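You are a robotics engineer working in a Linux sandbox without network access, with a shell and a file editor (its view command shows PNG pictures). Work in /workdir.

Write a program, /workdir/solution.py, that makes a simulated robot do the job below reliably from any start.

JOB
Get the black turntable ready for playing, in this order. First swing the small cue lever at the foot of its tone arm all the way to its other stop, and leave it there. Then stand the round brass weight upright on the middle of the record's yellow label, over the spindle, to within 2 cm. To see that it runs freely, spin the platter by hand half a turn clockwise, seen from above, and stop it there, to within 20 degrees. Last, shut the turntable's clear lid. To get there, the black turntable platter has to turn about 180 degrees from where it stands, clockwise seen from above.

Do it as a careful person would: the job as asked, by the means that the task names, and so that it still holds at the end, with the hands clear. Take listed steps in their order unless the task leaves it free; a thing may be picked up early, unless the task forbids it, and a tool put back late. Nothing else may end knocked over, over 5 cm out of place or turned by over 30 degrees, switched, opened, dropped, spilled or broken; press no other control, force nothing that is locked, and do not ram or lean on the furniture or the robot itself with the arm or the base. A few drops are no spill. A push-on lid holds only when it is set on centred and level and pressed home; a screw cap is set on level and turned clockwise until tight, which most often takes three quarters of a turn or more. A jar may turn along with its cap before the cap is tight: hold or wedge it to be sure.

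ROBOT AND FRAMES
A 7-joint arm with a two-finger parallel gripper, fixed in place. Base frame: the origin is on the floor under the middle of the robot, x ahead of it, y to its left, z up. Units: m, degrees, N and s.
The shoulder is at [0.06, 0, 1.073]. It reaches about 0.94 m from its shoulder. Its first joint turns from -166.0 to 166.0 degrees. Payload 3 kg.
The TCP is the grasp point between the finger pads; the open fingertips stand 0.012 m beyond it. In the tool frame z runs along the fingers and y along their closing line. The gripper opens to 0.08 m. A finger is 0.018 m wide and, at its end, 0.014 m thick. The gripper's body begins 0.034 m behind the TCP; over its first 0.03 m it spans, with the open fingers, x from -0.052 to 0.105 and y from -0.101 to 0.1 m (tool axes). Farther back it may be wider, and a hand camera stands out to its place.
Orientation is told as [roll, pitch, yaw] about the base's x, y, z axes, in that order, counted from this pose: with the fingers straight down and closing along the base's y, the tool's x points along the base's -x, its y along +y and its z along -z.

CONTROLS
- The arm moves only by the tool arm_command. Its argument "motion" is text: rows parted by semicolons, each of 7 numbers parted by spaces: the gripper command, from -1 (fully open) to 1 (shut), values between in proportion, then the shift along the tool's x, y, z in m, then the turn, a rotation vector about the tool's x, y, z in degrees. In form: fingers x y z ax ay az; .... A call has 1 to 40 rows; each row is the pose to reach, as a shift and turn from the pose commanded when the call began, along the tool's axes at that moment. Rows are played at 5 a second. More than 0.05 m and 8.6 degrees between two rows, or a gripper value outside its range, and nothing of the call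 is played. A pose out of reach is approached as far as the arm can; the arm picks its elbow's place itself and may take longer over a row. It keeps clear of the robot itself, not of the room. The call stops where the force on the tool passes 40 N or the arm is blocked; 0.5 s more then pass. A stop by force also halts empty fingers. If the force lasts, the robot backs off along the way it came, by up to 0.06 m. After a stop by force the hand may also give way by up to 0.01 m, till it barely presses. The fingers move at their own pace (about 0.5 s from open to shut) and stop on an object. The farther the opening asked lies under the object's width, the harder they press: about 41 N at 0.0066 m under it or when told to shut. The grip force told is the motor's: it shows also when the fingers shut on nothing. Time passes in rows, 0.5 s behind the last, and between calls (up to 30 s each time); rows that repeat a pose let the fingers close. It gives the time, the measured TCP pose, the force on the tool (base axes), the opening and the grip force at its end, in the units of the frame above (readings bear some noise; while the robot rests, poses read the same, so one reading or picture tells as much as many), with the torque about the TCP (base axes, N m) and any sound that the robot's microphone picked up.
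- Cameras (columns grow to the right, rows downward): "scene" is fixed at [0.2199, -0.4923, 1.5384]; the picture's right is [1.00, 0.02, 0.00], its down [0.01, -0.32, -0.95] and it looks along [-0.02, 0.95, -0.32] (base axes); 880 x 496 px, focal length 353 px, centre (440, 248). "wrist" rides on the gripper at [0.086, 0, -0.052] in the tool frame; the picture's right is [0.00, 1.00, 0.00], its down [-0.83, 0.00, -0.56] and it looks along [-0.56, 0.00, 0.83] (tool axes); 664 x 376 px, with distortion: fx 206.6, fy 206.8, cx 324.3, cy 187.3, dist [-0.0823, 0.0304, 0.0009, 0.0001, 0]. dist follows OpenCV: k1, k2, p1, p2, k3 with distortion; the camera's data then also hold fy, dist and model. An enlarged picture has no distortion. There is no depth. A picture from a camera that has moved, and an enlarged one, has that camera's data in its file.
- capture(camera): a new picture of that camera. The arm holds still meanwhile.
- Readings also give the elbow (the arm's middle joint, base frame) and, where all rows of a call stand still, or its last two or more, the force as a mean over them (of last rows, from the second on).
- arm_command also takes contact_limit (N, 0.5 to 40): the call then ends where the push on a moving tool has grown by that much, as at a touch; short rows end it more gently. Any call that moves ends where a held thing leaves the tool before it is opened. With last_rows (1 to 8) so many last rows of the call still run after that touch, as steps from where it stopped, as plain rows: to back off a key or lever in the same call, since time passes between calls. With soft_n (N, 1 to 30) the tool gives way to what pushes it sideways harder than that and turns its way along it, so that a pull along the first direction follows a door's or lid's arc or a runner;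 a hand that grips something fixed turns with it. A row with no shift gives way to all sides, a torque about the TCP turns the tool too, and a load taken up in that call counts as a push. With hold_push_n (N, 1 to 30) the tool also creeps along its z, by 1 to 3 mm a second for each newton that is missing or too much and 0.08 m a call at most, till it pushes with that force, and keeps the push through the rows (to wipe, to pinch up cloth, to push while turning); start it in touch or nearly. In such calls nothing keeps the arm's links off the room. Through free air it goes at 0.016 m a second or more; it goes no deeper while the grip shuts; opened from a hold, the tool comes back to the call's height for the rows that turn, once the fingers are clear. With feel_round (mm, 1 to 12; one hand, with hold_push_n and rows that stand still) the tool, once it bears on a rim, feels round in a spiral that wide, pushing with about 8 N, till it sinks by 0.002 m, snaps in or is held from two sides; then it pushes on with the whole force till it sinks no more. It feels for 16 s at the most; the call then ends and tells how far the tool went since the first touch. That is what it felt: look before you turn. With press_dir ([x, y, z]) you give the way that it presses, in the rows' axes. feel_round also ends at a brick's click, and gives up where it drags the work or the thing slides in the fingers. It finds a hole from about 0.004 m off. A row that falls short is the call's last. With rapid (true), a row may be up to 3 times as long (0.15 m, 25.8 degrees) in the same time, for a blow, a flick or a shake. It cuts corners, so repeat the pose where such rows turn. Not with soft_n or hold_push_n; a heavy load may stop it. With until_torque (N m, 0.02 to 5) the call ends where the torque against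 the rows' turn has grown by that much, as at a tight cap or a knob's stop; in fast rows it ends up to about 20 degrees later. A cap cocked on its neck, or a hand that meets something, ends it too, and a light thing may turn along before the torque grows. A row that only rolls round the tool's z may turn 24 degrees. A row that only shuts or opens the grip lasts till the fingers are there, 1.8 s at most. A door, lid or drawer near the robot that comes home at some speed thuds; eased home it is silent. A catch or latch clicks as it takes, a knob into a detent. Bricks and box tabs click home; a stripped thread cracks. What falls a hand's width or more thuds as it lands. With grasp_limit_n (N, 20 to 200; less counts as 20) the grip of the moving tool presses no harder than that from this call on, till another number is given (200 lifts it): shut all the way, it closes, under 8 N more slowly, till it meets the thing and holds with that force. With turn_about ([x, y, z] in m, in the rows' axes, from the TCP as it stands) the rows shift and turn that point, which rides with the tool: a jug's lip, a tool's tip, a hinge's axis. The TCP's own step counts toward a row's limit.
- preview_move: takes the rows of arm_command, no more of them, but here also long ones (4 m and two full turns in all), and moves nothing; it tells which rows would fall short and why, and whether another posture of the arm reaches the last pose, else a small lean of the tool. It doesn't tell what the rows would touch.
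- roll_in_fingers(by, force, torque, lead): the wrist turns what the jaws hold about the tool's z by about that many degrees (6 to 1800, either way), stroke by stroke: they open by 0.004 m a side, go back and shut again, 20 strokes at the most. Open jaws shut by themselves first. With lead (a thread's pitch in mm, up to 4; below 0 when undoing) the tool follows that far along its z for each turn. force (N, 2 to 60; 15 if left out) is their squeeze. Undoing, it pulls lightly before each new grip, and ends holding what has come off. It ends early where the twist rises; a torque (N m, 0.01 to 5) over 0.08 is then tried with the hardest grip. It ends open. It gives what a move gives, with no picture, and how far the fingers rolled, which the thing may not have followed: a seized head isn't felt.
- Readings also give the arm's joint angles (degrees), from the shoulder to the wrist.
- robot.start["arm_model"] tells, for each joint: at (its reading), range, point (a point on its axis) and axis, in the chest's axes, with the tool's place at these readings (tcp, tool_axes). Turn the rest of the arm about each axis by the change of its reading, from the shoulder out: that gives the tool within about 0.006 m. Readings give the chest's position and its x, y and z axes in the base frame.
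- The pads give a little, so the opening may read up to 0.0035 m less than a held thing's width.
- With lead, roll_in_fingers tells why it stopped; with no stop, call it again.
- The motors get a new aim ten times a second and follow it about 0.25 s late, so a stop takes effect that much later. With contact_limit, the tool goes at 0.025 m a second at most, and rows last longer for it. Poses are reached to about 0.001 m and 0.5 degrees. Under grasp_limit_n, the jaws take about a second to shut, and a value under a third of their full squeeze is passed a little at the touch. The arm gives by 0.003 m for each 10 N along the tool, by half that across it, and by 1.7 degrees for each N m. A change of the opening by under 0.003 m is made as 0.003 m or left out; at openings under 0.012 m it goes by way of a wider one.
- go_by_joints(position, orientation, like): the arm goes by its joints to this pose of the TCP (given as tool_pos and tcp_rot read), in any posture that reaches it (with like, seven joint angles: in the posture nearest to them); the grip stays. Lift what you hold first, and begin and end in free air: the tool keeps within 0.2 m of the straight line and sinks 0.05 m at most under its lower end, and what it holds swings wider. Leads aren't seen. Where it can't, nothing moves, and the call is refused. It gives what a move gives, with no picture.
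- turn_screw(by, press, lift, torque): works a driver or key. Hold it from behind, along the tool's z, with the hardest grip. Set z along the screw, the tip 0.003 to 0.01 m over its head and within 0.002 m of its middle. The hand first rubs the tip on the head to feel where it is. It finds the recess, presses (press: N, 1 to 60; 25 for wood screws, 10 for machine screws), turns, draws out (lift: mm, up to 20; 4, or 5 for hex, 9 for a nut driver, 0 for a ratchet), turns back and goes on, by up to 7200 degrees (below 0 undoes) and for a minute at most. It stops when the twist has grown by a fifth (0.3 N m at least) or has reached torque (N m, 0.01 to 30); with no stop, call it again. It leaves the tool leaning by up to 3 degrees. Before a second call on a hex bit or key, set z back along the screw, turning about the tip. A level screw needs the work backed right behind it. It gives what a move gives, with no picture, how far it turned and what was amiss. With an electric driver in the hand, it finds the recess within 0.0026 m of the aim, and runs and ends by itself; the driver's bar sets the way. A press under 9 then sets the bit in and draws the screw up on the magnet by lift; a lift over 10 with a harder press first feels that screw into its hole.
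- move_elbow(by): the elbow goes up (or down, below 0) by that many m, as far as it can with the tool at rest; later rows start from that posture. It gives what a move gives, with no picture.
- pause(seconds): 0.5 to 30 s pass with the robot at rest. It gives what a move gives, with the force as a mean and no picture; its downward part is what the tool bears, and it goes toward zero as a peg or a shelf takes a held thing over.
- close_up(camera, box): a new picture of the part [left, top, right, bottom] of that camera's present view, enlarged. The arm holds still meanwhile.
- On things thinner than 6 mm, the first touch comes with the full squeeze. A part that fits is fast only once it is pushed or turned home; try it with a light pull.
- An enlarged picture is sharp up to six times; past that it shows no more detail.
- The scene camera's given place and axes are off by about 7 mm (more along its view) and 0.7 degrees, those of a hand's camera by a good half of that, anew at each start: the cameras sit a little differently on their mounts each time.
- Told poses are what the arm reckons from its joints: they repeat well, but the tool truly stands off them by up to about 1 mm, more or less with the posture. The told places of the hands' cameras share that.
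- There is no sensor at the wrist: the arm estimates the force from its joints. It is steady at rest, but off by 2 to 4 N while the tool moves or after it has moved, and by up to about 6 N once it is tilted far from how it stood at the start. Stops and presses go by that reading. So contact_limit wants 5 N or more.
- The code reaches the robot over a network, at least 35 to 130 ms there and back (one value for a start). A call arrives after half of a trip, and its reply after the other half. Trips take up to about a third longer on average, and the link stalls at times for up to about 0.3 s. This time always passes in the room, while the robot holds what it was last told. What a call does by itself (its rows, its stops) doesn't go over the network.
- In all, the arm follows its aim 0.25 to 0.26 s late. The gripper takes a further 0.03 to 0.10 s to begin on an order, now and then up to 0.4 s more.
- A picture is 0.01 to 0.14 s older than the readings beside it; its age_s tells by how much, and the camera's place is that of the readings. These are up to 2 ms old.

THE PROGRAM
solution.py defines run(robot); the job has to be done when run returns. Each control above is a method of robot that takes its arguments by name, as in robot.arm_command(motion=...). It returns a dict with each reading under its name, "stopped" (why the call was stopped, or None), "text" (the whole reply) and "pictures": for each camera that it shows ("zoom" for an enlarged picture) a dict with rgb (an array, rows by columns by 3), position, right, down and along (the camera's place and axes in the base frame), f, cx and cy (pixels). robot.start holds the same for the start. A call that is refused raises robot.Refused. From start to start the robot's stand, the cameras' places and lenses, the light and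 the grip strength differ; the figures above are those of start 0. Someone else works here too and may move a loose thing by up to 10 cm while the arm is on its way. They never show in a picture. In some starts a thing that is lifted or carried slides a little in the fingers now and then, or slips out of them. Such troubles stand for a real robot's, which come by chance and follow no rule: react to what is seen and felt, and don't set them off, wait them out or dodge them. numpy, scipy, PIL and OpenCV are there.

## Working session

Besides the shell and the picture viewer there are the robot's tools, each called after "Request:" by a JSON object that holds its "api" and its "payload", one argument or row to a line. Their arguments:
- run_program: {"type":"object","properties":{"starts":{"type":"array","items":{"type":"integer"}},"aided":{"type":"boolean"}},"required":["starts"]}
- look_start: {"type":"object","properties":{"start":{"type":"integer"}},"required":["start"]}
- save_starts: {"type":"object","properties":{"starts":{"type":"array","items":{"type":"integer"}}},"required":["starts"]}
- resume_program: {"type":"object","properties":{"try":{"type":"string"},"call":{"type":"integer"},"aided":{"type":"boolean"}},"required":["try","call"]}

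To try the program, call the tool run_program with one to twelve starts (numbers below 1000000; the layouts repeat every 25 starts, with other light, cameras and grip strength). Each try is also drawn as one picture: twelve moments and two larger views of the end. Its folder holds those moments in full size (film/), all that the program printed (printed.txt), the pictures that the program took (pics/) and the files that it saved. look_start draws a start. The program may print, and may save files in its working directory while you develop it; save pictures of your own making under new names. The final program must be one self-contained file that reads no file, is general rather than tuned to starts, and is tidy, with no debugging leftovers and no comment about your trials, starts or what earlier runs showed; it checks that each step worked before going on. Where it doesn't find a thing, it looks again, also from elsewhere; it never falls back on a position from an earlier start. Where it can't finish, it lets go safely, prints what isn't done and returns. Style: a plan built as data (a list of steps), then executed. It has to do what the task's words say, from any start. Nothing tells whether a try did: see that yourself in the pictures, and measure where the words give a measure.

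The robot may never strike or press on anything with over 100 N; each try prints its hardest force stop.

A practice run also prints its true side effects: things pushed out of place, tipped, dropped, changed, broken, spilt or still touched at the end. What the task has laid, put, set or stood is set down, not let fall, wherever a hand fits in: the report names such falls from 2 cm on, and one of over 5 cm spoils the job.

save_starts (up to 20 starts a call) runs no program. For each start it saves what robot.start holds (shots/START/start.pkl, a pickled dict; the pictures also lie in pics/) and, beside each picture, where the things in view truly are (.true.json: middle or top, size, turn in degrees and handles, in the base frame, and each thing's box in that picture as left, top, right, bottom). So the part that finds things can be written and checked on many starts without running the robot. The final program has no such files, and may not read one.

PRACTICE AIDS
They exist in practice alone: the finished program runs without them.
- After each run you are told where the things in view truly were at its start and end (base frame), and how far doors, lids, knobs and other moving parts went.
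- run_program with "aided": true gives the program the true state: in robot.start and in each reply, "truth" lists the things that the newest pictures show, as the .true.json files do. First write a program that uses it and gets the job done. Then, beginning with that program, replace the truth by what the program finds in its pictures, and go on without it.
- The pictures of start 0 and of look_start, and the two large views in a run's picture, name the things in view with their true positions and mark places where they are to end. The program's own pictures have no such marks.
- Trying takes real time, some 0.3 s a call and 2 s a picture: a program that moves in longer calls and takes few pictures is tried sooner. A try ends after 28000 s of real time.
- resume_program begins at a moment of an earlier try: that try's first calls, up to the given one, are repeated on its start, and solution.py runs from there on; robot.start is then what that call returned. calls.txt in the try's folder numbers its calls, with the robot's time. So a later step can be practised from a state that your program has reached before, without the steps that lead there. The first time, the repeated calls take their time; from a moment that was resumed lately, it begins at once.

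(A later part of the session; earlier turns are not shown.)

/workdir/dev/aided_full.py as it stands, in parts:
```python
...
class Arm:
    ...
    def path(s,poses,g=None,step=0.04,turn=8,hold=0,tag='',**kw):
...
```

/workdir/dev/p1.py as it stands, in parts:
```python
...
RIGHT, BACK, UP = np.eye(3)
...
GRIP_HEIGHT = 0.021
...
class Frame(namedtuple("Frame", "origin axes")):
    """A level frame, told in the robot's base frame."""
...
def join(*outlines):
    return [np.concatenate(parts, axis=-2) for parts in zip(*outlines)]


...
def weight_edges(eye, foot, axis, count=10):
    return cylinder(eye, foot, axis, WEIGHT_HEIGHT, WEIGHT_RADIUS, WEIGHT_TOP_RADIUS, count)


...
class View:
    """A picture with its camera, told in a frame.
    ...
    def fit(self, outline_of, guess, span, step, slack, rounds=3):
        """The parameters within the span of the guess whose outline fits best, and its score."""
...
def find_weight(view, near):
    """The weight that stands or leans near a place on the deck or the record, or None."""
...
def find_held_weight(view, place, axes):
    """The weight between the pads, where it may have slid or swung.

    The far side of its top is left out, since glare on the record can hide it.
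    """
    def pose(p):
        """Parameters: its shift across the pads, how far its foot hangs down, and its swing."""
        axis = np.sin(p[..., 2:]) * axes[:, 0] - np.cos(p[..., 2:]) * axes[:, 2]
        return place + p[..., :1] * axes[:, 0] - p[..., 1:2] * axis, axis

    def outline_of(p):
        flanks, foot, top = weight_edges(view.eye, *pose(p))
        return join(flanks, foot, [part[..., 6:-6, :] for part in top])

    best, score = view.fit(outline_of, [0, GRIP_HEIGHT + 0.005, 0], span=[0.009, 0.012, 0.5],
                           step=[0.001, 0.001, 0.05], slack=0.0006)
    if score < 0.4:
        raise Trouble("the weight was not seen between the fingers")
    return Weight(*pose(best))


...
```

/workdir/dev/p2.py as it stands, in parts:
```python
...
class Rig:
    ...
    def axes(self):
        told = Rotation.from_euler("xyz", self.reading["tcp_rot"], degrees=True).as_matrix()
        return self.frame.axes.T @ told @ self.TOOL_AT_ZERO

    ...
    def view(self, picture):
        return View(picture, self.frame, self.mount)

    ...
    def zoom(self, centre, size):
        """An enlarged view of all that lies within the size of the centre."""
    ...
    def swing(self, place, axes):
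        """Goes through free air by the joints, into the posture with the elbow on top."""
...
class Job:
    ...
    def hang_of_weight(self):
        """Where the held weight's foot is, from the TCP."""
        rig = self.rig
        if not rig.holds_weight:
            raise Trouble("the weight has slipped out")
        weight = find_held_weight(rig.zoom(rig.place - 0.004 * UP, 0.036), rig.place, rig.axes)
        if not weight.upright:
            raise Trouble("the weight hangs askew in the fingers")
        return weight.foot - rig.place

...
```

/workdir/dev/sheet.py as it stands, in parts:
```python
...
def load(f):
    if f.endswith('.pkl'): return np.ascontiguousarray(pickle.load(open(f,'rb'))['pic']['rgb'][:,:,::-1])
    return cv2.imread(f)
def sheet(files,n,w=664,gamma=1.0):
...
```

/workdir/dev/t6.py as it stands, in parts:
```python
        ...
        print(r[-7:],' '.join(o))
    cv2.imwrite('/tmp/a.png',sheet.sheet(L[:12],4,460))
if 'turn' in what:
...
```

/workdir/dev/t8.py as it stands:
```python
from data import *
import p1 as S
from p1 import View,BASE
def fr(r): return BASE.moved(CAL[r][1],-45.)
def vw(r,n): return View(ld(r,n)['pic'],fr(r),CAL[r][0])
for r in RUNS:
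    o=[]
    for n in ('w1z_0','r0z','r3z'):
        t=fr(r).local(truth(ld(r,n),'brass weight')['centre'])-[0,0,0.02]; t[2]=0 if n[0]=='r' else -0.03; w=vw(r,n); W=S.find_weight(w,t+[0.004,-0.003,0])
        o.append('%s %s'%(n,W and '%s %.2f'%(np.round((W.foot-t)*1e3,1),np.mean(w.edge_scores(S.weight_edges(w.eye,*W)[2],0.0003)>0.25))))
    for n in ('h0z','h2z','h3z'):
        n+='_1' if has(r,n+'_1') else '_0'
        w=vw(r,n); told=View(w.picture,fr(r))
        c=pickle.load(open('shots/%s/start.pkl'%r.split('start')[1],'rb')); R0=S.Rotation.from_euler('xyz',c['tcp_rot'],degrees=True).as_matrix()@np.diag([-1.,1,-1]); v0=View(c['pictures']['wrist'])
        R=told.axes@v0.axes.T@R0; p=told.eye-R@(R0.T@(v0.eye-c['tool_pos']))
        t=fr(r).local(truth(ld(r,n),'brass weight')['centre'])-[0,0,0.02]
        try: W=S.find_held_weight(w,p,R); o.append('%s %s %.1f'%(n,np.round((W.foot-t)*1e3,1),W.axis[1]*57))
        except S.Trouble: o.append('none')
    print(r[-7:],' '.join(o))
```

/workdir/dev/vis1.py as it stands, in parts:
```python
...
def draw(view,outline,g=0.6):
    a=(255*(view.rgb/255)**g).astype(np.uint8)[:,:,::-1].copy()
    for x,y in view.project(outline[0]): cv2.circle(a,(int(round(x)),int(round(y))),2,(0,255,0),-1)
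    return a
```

```bash
cd /workdir && cut -c1-200 runs/012_start100/log.txt | head -130
```

```text
t1.5 [ 454.9   65.6 1472.3] F [-0.2, 0.3, 0.9] w0.0800 q [  8  -8   1  64   0 124   0]   
pic 1
  > find_label None
  > find_label [189.5 657.1 992.9]
t4.4 [ 137.2  392.1 1473. ] F [-0.3, -2.1, 0.1] w0.0800 q [ 75  -8   3  64   0 124  -1]   
pic 2
  > find_label [204.6 630.  995.9]
  > find_heading -45.0633
t6.7 [  39.2 -169.9  224. ] F [0.4, -0.6, 0.0] w0.0800 q [ 73 -14   9 112   2  82  37]   
pic 3
  > find_label [-2.1  2.3 -5.5]
pic 4
pic 5
t9.0 [-10.1 -39.7 123.8] F [-0.2, -0.9, -1.3] w0.0800 q [71 12 10 97 -2 72 81]   
pic 6
t12.3 [ 20.2 -40.6 123.9] F [-0.8, -0.1, -0.3] w0.0800 q [ 62   8  17 102  -2  70 -11]   
pic 7
t15.2 [ 39.9 -39.6 124.4] F [-0.7, -0.4, -0.5] w0.0800 q [ 55   7  22 104  -3  70 -92]   
pic 8
t19.3 [ 80.1 -49.5 103.8] F [-1.8, -0.9, -0.6] w0.0800 q [ 48  -3  17 123  42  54  -4]   
pic 9
  > calibrate ([ 0.9 -1.   1.5 -1.7  3.8 -1.1],[-1.7 -2.7  4.8])
  > refine_heading -0.2500
===== find the turntable True [201.7 632.4 995.2] -45.31
t21.4 [268.5   0.4 139.5] F [-1.9, -2.7, -1.0] w0.0800 q [ 36   0   4 114  44  75 -20]   
t22.6 [268.1  29.5  79.1] F [-1.9, -1.6, 0.2] w0.0800 q [ 36   8   5 113  45  70 -23]   
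pic 10
  > find_lever ([229.   68.8 -16. ],8.5000)
t24.1 [226.8  30.5  29.6] F [-2.2, -2.6, -0.2] w0.0800 q [ 39  11   8 116  47  62 -25]   
t26.3 [227.1  30.7  15.6] F [-2.1, -3.4, 0.9] w0.0798 q [ 39  12   8 117  48  60 -26] {'contact_limit': 6} stopped in row 8: the force on the tool changed by as much as was aske 
  probe early 0.2
t27.4 [217.6  30.8  16.7] F [-2.5, -2.8, -0.6] w0.0800 q [ 39  12   9 117  48  60 -25]   
t28.8 [206.4  31.1  16.2] F [-0.5, -3.2, -0.1] w0.0800 q [ 40  12   9 117  49  59 -25] {'contact_limit': 7}  
t32.4 [203.3  38.5  39.9] F [-3.0, -3.5, -1.2] w0.0800 q [ 40  12  10 114  47  61 -22] {'contact_limit': 7} stopped in row 15: the force on the tool changed by as much as was ask click
t34.1 [226.7  29.8  30.2] F [-1.6, -2.0, 1.4] w0.0800 q [ 38  10   9 116  47  61 -24]   
t35.4 [268.4  30.3  80.1] F [-1.7, -0.5, -0.9] w0.0800 q [ 35   8   7 113  45  70 -24]   
pic 11
  > find_lever ([229.2  69.  -16. ],60.0000)
===== swing the cue lever to its other stop True [201.7 632.4 995.2] -45.31
t36.6 [268.1  30.4 100.4] F [-2.4, -1.9, -1.9] w0.0800 q [ 35   6   7 112  44  72 -22]   
t39.2 [  40.3 -169.5  223.1] F [-0.4, -0.7, -0.3] w0.0800 q [ 46 -16  33 111   9  83  32]   
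t40.9 [  40.3 -170.2  224.6] F [-0.9, -1.2, 0.2] w0.0800 q [ 79 -14   5 112   1  82  39]   
pic 12
  > spot_weight [-130. -176.  -30.]
t43.2 [-130.7 -176.    63.3] F [0.5, 0.0, 1.0] w0.0800 q [ 83  11  15 107  -3  63  91]   
pic 13
  > find_weight W([-131.5 -175.5  -30. ],[0. 0.])
t44.8 [-130.7 -175.5   64.5] F [-0.4, -0.3, -0.9] w0.0800 q [ 83  11  15 106  -3  63  91]   
pic 14
  > find_weight W([-131. -176.  -30.],[0. 0.])
t46.3 [-131.3 -175.3   30.8] F [0.4, -0.4, -0.2] w0.0800 q [ 83  13  15 109  -4  59  92]   
t48.7 [-130.4 -176.2   -9.5] F [-0.3, -0.9, 0.9] w0.0800 q [ 83  16  15 112  -5  53  93] {'contact_limit': 8}  
t50.3 [-130.3 -176.4   -9.6] F [0.0, -2.3, 1.2] w0.0428 q [ 83  16  15 112  -5  53  93]   
t51.9 [-130.8 -176.8   30.2] F [0.5, 0.3, -3.6] w0.0428 q [ 83  13  16 109  -4  58  92]   
pic 15
  > find_held_weight W([-128.6 -173.9    2. ],[5.1 6.9])
t53.3 [-130.9 -176.7   30.3] F [0.5, 0.3, -3.5] w0.0428 q [ 83  13  16 109  -4  58  92]   
t57.0 [-130.7 -176.    -9.3] F [0.7, -0.6, -0.9] w0.0428 q [ 86  15  12 112  -4  53  92] {'contact_limit': 6} stopped in row 16: the force on the tool changed by as much as was ask 
  probe early -0.3
t58.6 [-130.7 -176.    -9.3] F [0.8, -0.2, 1.5] w0.0796 q [ 86  15  12 112  -4  53  92]   
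t60.2 [-130.9 -176.1   50.8] F [-1.0, -2.3, -0.9] w0.0796 q [ 85  11  13 108  -3  61  92]   
t61.4 [-130.8 -176.5  113.7] F [-0.3, -0.4, 0.1] w0.0796 q [ 85   9  13 102  -2  69  91]   
t63.4 [  60.3 -189.4  233.5] F [-0.2, 0.3, 0.1] w0.0796 q [ 80 -18   3 115   1  83  38]   
pic 16
  > spot_weight [-129. -176.  -30.]
t65.9 [-128.8 -175.9   63.6] F [0.4, -1.5, 0.2] w0.0796 q [ 83  11  15 106  -3  64  91]   
pic 17
  > find_weight W([-131.7 -175.2  -30. ],[0. 0.])
t67.5 [-131.2 -174.9   63.8] F [0.1, -2.1, 0.5] w0.0796 q [ 83  11  15 107  -3  62  92]   
pic 18
  > find_weight W([-132.  -175.2  -30. ],[0. 0.])
t69.1 [-131.8 -175.1   31.3] F [1.0, -1.6, 0.6] w0.0796 q [ 83  13  15 109  -4  58  92]   
t71.5 [-132.3 -175.2   -9.2] F [-0.5, -1.0, 1.1] w0.0796 q [ 83  16  15 112  -5  53  93] {'contact_limit': 8}  
t73.3 [-132.1 -175.2   -9.4] F [0.1, -2.1, 1.4] w0.0428 q [ 83  16  15 112  -5  53  93]   
t74.9 [-132.2 -175.9   30.3] F [-1.4, -1.5, -3.6] w0.0428 q [ 83  13  15 109  -4  58  92]   
pic 19
  > find_held_weight W([-130.1 -172.8    2.6],[4.9 6.1])
t76.2 [-132.2 -175.9   30.3] F [-1.4, -1.5, -3.6] w0.0428 q [ 83  13  15 109  -4  58  92]   
t80.0 [-132.4 -175.    -9.4] F [-0.2, -0.8, -3.4] w0.0428 q [ 86  16  12 112  -4  53  92] {'contact_limit': 6} stopped in row 16: the force on the tool changed by as much as was ask 
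  probe early -0.4
t81.6 [-132.4 -175.    -9.5] F [-0.3, -0.7, -0.7] w0.0796 q [ 85  16  12 112  -4  53  92]   
t83.0 [-131.7 -175.8   50.7] F [0.0, -0.2, 0.7] w0.0796 q [ 85  11  13 108  -3  61  92]   
t84.2 [-131.5 -175.9  114.3] F [-0.8, -0.5, 1.6] w0.0796 q [ 84   9  14 102  -2  69  91]   
t86.1 [  19.1 -180.2  244. ] F [-1.7, 0.1, 0.3] w0.0796 q [ 77 -12   8 107   2  85  40]   
pic 20
  > spot_weight [-131. -175.  -30.]
t88.4 [-130.5 -173.7   62.8] F [0.2, -0.5, -1.3] w0.0796 q [ 81  11  18 106  -4  63  92]   
pic 21
  > find_weight W([-133.2 -174.2  -29.5],[0. 0.])
t90.0 [-132.7 -174.4   65.1] F [0.4, -0.9, -1.1] w0.0796 q [ 81  11  18 106  -4  63  93]   
pic 22
  > find_weight W([-133.2 -174.2  -30. ],[0. 0.])
t91.5 [-133.4 -174.7   31. ] F [0.5, -1.3, -0.7] w0.0796 q [ 85  13  14 109  -4  58  93]   
t93.9 [-133.5 -174.5   -9.1] F [0.3, -0.1, 1.0] w0.0796 q [ 85  16  14 111  -5  53  93] {'contact_limit': 8}  
t95.5 [-133.4 -174.6   -9.1] F [0.4, 0.1, 0.9] w0.0428 q [ 84  16  14 111  -5  53  93]   
t97.1 [-133.3 -174.5   30. ] F [-0.7, -0.1, -4.1] w0.0428 q [ 84  13  14 109  -4  58  93]   
pic 23
  > find_held_weight W([-130.6 -170.8    2.2],[3.8 4.8])
t98.4 [-133.2 -174.4   29.7] F [-0.6, -0.1, -4.1] w0.0428 q [ 84  13  14 109  -4  58  93]   
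t102.1 [-133.7 -173.7   -9.3] F [0.4, -0.7, -3.1] w0.0428 q [ 84  16  14 111  -5  53  93] {'contact_limit': 6} stopped in row 16: the force on the tool changed by as much as was ask 
  probe early -0.3
t103.7 [-133.7 -173.7   -9.3] F [0.6, -0.8, 0.0] w0.0796 q [ 84  16  14 111  -5  53  93]   
t105.1 [-133.4 -174.7   50.9] F [0.1, -0.8, -0.5] w0.0796 q [ 83  12  15 107  -4  61  92]   
t106.3 [-133.4 -175.1  114. ] F [-1.3, -1.2, -0.9] w0.0796 q [ 83  10  16 101  -3  70  92]   
t108.3 [  39.9 -169.7  224.3] F [-0.4, -0.4, 0.6] w0.0796 q [ 75 -14   8 112   2  82  38]   
pic 24
  > spot_weight [-132. -173.  -30.]
t110.6 [-132.3 -173.3   63.5] F [1.0, -0.5, 0.1] w0.0796 q [ 80  12  19 106  -4  63  92]   
pic 25
  > find_weight W([-134.2 -173.   -30. ],[0. 0.])
t112.2 [-133.7 -173.1   63.7] F [0.4, -1.3, 0.5] w0.0796 q [ 80  12  19 106  -4  63  93]   
pic 26
  > find_weight W([-133.8 -173.   -30.2],[-0.7  0. ])
t113.7 [-134.3 -173.5   31.1] F [-0.6, -0.3, -0.1] w0.0796 q [ 84  13  15 108  -4  59  93]   
t116.1 [-133.5 -172.7   -9.1] F [-1.8, -1.7, 1.4] w0.0796 q [ 83  16  15 111  -5  54  94] {'contact_limit': 8}  
t117.9 [-133.4 -172.8   -9. ] F [-1.8, -0.9, 1.3] w0.0428 q [ 83  16  15 111  -5  54  94]   
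t119.5 [-133.5 -172.5   29.7] F [-1.0, -0.3, -4.6] w0.0428 q [ 83  14  15 108  -4  58  93]   
pic 27
  > find_held_weight W([-132.7 -171.4    3.8],[3.1 3.8])
t123.2 [-0.2 -1.3 42.3] F [-0.4, -0.7, -5.2] w0.0428 q [69 19  9 98 -3 63 73]   
pic 28
  > find_held_weight W([ 0.9  0.3 18.8],[0.5 0.4])
t124.5 [-1.2 -2.2 38.1] F [-0.1, -0.7, -5.3] w0.0428 q [69 19  9 99 -4 62 73]   
t126.2 [-1.  -1.6 30.2] F [0.6, -1.1, -3.8] w0.0428 q [69 20  9 99 -4 61 73] {'contact_limit': 6} stopped in row 5: the force on the tool changed by as much as was aske 
t127.8 [ 0.4 -1.  21.3] F [2.9, -1.4, -3.9] w0.0428 q [ 69  20   9 100  -4  60  73] {'contact_limit': 6} stopped in row 5: the force on the tool changed by as much as was aske 
  probe early -2.2
t129.4 [-1.4 -2.2 22.2] F [1.0, -2.4, 0.1] w0.0796 q [ 69  20   9 100  -3  60  73]   
t130.6 [ -1.9  -1.4 100.4] F [-1.5, -1.4, -1.2] w0.0796 q [69 17 10 93 -3 70 72]   
t132.6 [  39.7 -170.3  224.9] F [-0.1, -0.3, 0.4] w0.0796 q [ 69 -14  14 111   3  82  37]   
pic 29
```

```bash
cd /workdir && cat > dev/show.py <<'E'
# show.py rundir ncols width n1 n2 ... : pictures of a logged run with the weight fit drawn
import sys,pickle,cv2,numpy as np,warnings; warnings.simplefilter('ignore'); sys.path.insert(0,'dev')
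import p1 as S, vis1, sheet
L=[]
for n in sys.argv[4:]:
    r=sys.argv[1]
    if ':' in n: r,n=n.split(':'); r=sys.argv[1]+r
    mode=n.lstrip('0123456789'); k=int(n[:len(n)-len(mode)])
    d=pickle.load(open('%s/p%02d.pkl'%(r,k),'rb')); w=S.View(d['pic'],S.Frame(*d['frame']),d['mount']); W=None
    try:
        if mode=='h': W=S.find_held_weight(w,d['place'],d['axes'])
        if mode=='w': c=d['args'][0]; W=S.find_weight(w,np.r_[c[:2],c[2]-0.021])
    except S.Trouble as e: print(n,e)
    a=vis1.draw(w,S.join(*S.weight_edges(w.eye,*W)) if W else (np.zeros((0,3)),),0.7); cv2.putText(a,r[-8:]+' '+n,(5,20),0,0.7,(0,255,255),2); L.append(a)
cv2.imwrite('/tmp/a.png',sheet.sheet(L,int(sys.argv[2]),int(sys.argv[3])))
E
grep -B1 -E "find_held" runs/012_start100/log.txt runs/012_start104/log.txt | cut -c1-150
```

```text
runs/012_start100/log.txt-pic 15
runs/012_start100/log.txt:  > find_held_weight W([-128.6 -173.9    2. ],[5.1 6.9])
--
runs/012_start100/log.txt-pic 19
runs/012_start100/log.txt:  > find_held_weight W([-130.1 -172.8    2.6],[4.9 6.1])
--
runs/012_start100/log.txt-pic 23
runs/012_start100/log.txt:  > find_held_weight W([-130.6 -170.8    2.2],[3.8 4.8])
--
runs/012_start100/log.txt-pic 27
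runs/012_start100/log.txt:  > find_held_weight W([-132.7 -171.4    3.8],[3.1 3.8])
--
runs/012_start100/log.txt-pic 28
runs/012_start100/log.txt:  > find_held_weight W([ 0.9  0.3 18.8],[0.5 0.4])
--
runs/012_start104/log.txt-pic 15
runs/012_start104/log.txt:  > find_held_weight W([-132.3 -175.     9.2],[-0.6 -0.6])
--
runs/012_start104/log.txt-pic 16
runs/012_start104/log.txt:  > find_held_weight W([ 0.6 -0.1 15. ],[-0.2  0. ])
```

```bash
cd /workdir && python dev/show.py runs/012_start 2 900 100:15h 100:27h 100:28h 104:15h
```

```text
(no output)
```

View /tmp/a.png

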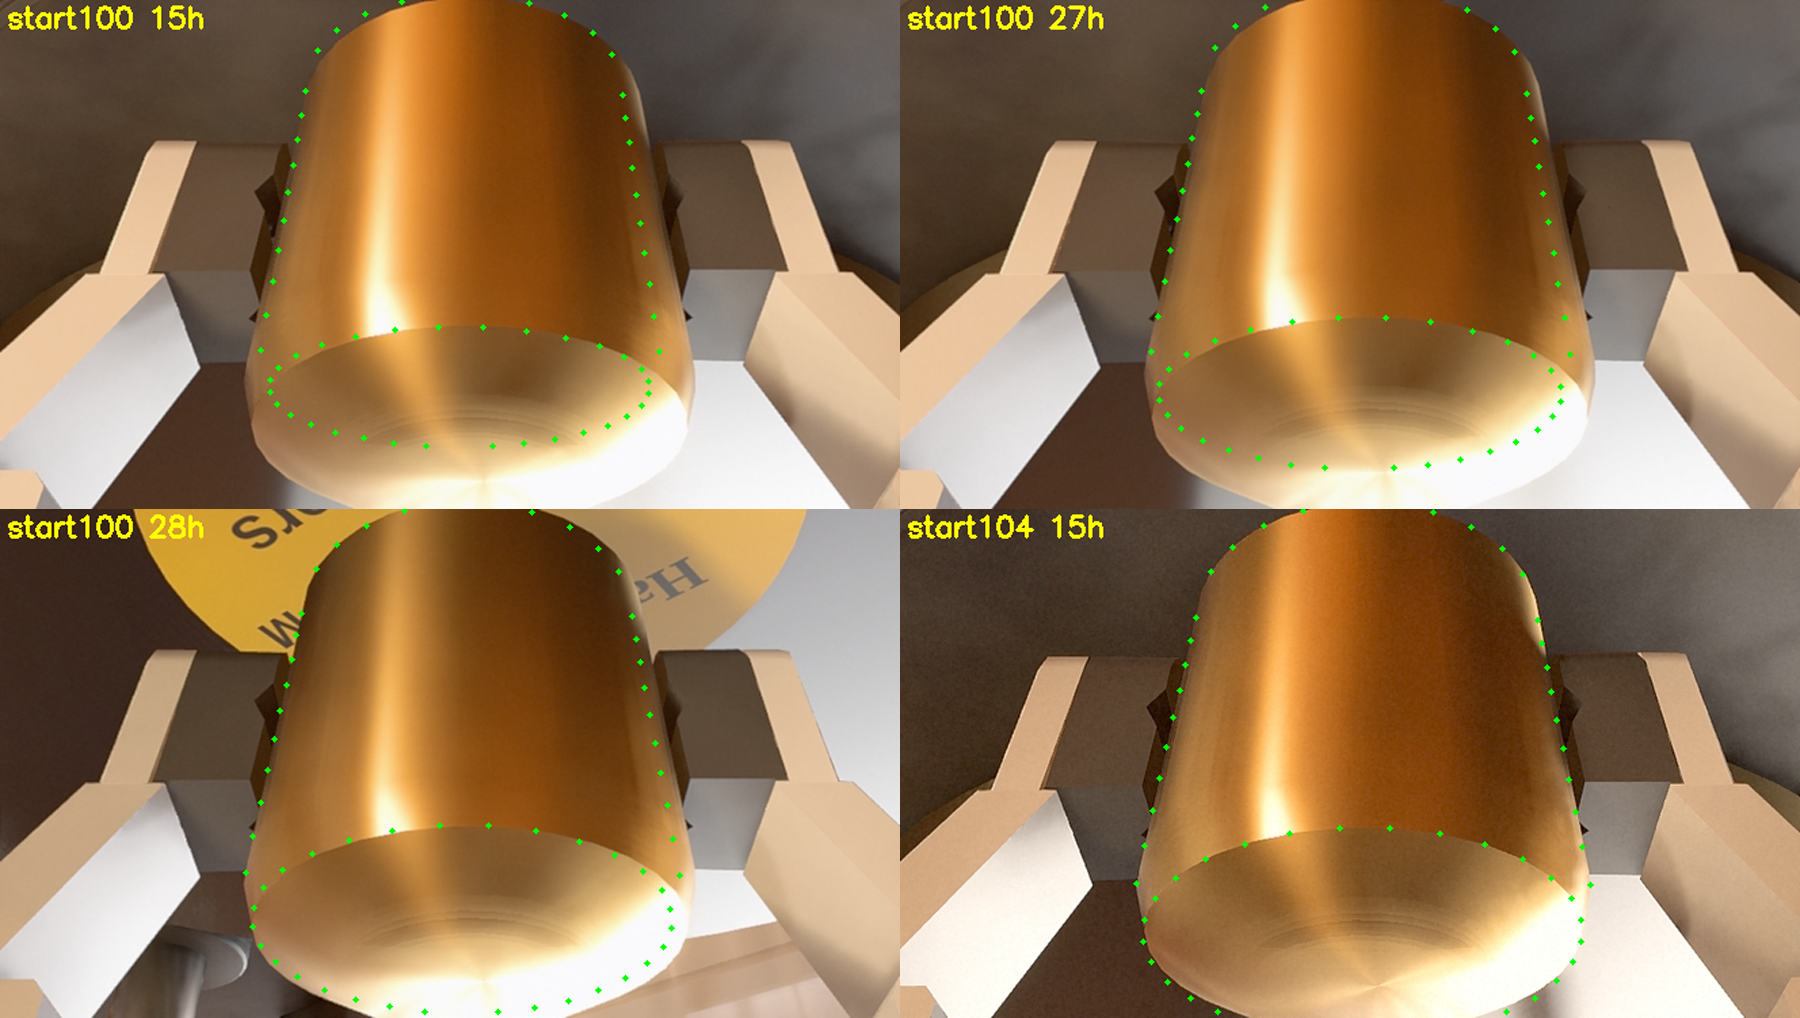

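```bash
cd /workdir && python - <<'E'
s=open('dev/p1.py').read()
s=s.replace('''        """Parameters: its shift across the pads, how far its foot hangs down, and its swing."""
        axis = np.sin(p[..., 2:]) * axes[:, 0] - np.cos(p[..., 2:]) * axes[:, 2]
        return place + p[..., :1] * axes[:, 0] - p[..., 1:2] * axis, axis
''','''        """Parameters: its shift in the tool's x and y, how far its foot hangs, and its swing."""
        axis = np.sin(p[..., 3:]) * axes[:, 0] - np.cos(p[..., 3:]) * axes[:, 2]
        return place + p[..., :2] @ axes[:, :2].T - p[..., 2:3] * axis, axis
''')
s=s.replace('''    best, score = view.fit(outline_of, [0, GRIP_HEIGHT + 0.005, 0], span=[0.009, 0.012, 0.5],
                           step=[0.001, 0.001, 0.05], slack=0.0006)
''','''    best, score = view.fit(outline_of, [0, 0, GRIP_HEIGHT + 0.0045, 0],
                           span=[0.009, 0.002, 0.012, 0.48], step=[0.0015, 0.001, 0.0015, 0.06],
                           slack=0.0008, rounds=4)
''')
open('dev/p1.py','w').write(s)
s=open('dev/p2.py').read()
s=s.replace("rig.zoom(rig.place - 0.004 * UP, 0.036)","rig.zoom(rig.place - 0.004 * UP, 0.046)")
open('dev/p2.py','w').write(s)
E
python dev/t8.py | sed -e 's/w1z_0.*h0z/h0z/'; python dev/show.py runs/012_start 2 900 100:15h 100:27h 100:28h 104:15h; sed -n '131,260p' runs/012_start100/log.txt | cut -c1-190
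```

```text
_start1 h0z_0 [ 0.8 -1.8  0.2] -0.1 h2z_0 [ 0.6 -1.9 -0.3] 0.3 h3z_0 [-0.2 -1.  -0.4] -0.1
_start0 h0z_0 [-0.3  1.4 -0. ] -0.2 h2z_0 [ 0.3  1.4 -0. ] -0.1 h3z_0 [ 0.5  2.3 -1.6] 1.2
_start2 h0z_1 [ 1.  -1.7  2.4] -1.5 h2z_1 [-1.1 19.1 17.4] 19.0 h3z_1 [-0.1 16.   4.7] 27.4
_start3 h0z_1 [-0.5  0.6 -0.1] -0.2 h2z_1 [-0.1  0.1 -0.6] -0.5 h3z_1 [ 0.1  1.2 -1.2] -0.1
_start4 h0z_0 [0.  0.  0.8] -0.5 h2z_0 [0.3 0.6 0.6] -0.2 h3z_0 [-0.   0.2  0.5] 0.1
_start5 h0z_0 [ 0.9  0.7 -0.2] -0.4 h2z_0 [ 0.8  0.4 -0.7] 0.1 h3z_0 [ 0.8  1.3 -0.7] 0.1
_start6 h0z_0 [0.5 0.8 0.9] -0.1 h2z_0 [ 1.1  0.4 -0.1] 0.7 h3z_0 [1.5 0.2 0.6] 0.6
_start7 h0z_1 [0.6 1.2 0.7] -0.2 h2z_1 [0.5 1.5 0.2] -0.9 h3z_1 [1.1 1.1 1.3] -1.0
_start8 h0z_0 [0.7 0.7 0.9] -0.1 h2z_0 [0.2 0.9 0.5] 0.3 h3z_0 [1.1 1.1 1. ] -0.5
_start9 h0z_0 [-0.   0.4  0.5] -0.4 h2z_0 [ 0.3  0.3 -0.2] -0.5 h3z_0 [-0.3  0.1  0.2] -0.4
start10 h0z_0 [-1.1  0.3  0. ] -0.1 h2z_0 [-0.3  0.1 -0.1] -0.0 h3z_0 [-0.8 -0.1  0. ] 0.4
start11 h0z_1 [-0.5  0.4 -1.1] 0.0 h2z_1 [-0.4  0.2 -0.6] -0.3 h3z_1 [-0.2  0.3 -1.2] 0.7
start12 h0z_0 [ 0.3  2.  -0.5] -0.2 h2z_0 [ 0.   1.5 -0.4] -0.2 h3z_0 [ 1.1  1.5 -1. ] 0.3
  > spot_weight [ 1. -2.  0.]
t134.9 [ 1.7 -0.8 93.1] F [-0.2, -0.7, 0.0] w0.0796 q [66 17 13 93 -4 70 35]   
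pic 30
  > find_weight W([-0.3 -0.5 -0.1],[-0.7 -0.7])
t136.5 [-1.2 -0.8 94.4] F [0.0, -0.5, 0.2] w0.0796 q [66 17 13 94 -4 69 35]   
pic 31
  > find_weight W([-0.5 -0.6 -0.2],[ 0.  -0.7])
===== stand the weight over the spindle True [201.7 632.4 995.2] -45.31
t138.0 [  0.3 -10.9 113.7] F [1.4, -0.1, 0.3] w0.0796 q [66 15 14 93 -4 72 36]   
pic 32
  > clockwise_turn 0
t139.9 [  0.3 -10.8 113.6] F [1.5, -0.2, 0.3] w0.0000 q [66 15 14 93 -4 72 36]   
t142.3 [  57.1 -159.3  -11.1] F [-1.3, 0.1, -0.5] w0.0000 q [ 69  -4  13 137   1  46  16]   
t143.8 [  54.6 -152.6  -11.1] F [-1.1, -1.6, -0.6] w0.0000 q [ 68  -3  13 136   1  47  16] {'contact_limit': 6} stopped in row 4: the force on the tool changed by as much as was aske 
  probe early 0.5
t148.8 [-105.5 -121.3  -10.9] F [-6.3, -2.8, 1.3] w0.0000 q [ 77  18  16 108  -6  54  91] {'hold_push_n': 6, 'press_dir': [-1, 0, 0]}  
t150.2 [-110.2 -127.4  -11.7] F [1.8, 0.1, -0.7] w0.0000 q [ 78  18  16 108  -6  54  93]   
t151.6 [-109.4 -127.4   89.7] F [0.4, -0.1, 1.3] w0.0000 q [ 77  13  17 101  -4  67  91]   
t153.6 [  0.  -10.5 114.6] F [-0.7, -1.0, 1.0] w0.0000 q [64 15 16 93 -4 72 36]   
pic 33
  > clockwise_turn 61
t156.1 [  57.6 -159.6  -11.1] F [0.0, 0.4, 0.1] w0.0000 q [ 62  -4  20 137   2  47  16]   
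t157.7 [  55.  -153.   -11.1] F [-0.8, -0.2, -0.2] w0.0000 q [ 62  -3  20 136   1  47  16] {'contact_limit': 6} stopped in row 5: the force on the tool changed by as much as was aske 
  probe early 1.1
t162.7 [-105.5 -121.8  -11.1] F [-5.5, -2.4, -0.8] w0.0000 q [ 72  19  21 108  -8  55  92] {'hold_push_n': 6, 'press_dir': [-1, 0, 0]}  
t164.1 [-109.6 -126.9  -11.1] F [2.1, -1.6, -0.1] w0.0000 q [ 73  19  21 108  -8  55  94]   
t165.5 [-109.7 -127.3   89.5] F [-0.1, 0.2, -1.5] w0.0000 q [ 72  13  22 101  -6  67  93]   
t167.5 [ -0.9  -9.5 114. ] F [-1.4, -0.1, -0.2] w0.0000 q [59 16 22 93 -6 73 37]   
pic 34
  > clockwise_turn 121
t170.0 [  57.4 -159.8  -11.3] F [0.6, -0.9, 0.9] w0.0000 q [ 57  -5  25 138   3  47  15]   
t171.6 [  56.  -152.8  -11.6] F [0.3, -2.4, 1.2] w0.0000 q [ 56  -3  25 136   2  47  15] {'contact_limit': 6} stopped in row 5: the force on the tool changed by as much as was aske 
  probe early 1.3
t176.6 [-104.6 -123.   -10.8] F [-6.9, -2.0, -1.6] w0.0000 q [ 68  19  26 108 -10  55  93] {'hold_push_n': 6, 'press_dir': [-1, 0, 0]}  
t178.0 [-109.6 -129.3  -10.2] F [1.7, -1.4, -0.3] w0.0000 q [ 68  19  26 108 -10  55  95]   
t179.3 [-110.1 -129.1   89.4] F [0.9, 0.1, 0.2] w0.0000 q [ 68  13  28 101  -7  67  93]   
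t181.3 [  0.4 -10.  113.7] F [-0.8, -1.5, -0.2] w0.0000 q [55 17 26 93 -8 73 38]   
pic 35
  > clockwise_turn 182
===== spin the platter half a turn clockwise True [201.7 632.4 995.2] -45.31
t183.3 [  40.2 -170.4  223.8] F [0.8, -0.2, 1.2] w0.0000 q [ 53 -16  27 112   7  82  33]   
t184.8 [  40.1 -170.3  224.2] F [0.8, -0.8, -0.2] w0.0000 q [ 79 -14   5 112   1  82  39]   
pic 36
  > spot_weight [ 1. -1.  0.]
t187.0 [ 0.6 -1.3 93. ] F [-1.3, 0.1, 0.1] w0.0000 q [74 17  3 94 -1 70 34]   
pic 37
  > find_weight W([ 0.5  0.5 -0.2],[ 0.  -0.7])
t188.6 [ 0.7  0.4 94. ] F [-1.8, -1.0, -1.3] w0.0000 q [74 17  3 93 -1 70 33]   
pic 38
  > find_weight W([ 0.3  0.4 -0.2],[ 0.  -0.7])
===== see that the weight still stands over the spindle True [201.7 632.4 995.2] -45.31
t192.3 [  52.7 -248.3  471.1] F [-0.3, -2.1, 0.0] w0.0000 q [ 75  -5  13  62   2 123  44]   
pic 39
  > find_lid_opening 75.0000
t199.4 [221.5 163.7 419.9] F [-1.2, -0.3, -0.4] w0.0000 q [  79   25  -37   49   12   75 -174]   
t201.9 [220.7 180.2 378.7] F [-1.3, 1.6, 1.1] w0.0000 q [  83   24  -39   59   12   67 -175] {'contact_limit': 7}  
t207.3 [ 221.2 -107.1  245.6] F [0.1, -0.6, 0.8] w0.0000 q [  98  -22  -30  113  -11   86 -153]   
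t210.1 [ 49.1 -65.4 256.3] F [-0.5, -0.5, 0.1] w0.0000 q [ 102    2  -25   90    1   88 -147]   
t214.4 [  48.9 -161.5   91. ] F [-0.9, -0.6, -0.4] w0.0000 q [ 106  -12  -23  128   -5   62 -137]   
t217.7 [  49.2 -167.1   60.4] F [-1.0, -0.6, 1.6] w0.0000 q [ 106  -11  -22  132   -5   58 -137] {'contact_limit': 7} stopped in row 13: the force on the tool changed by as much as was ask 
  probe early 1.4
t219.3 [  49.2 -167.9  208.3] F [0.9, -0.5, -0.1] w0.0000 q [ 104  -15  -18  115   -5   80 -137]   
t224.7 [  48.6 -250.8  469.9] F [-1.7, -0.4, 0.7] w0.0000 q [ 87  -5   3  62   0 123  45]   
pic 40
  > find_lid_opening 0.0000
===== shut the lid True [201.7 632.4 995.2] -45.31
```

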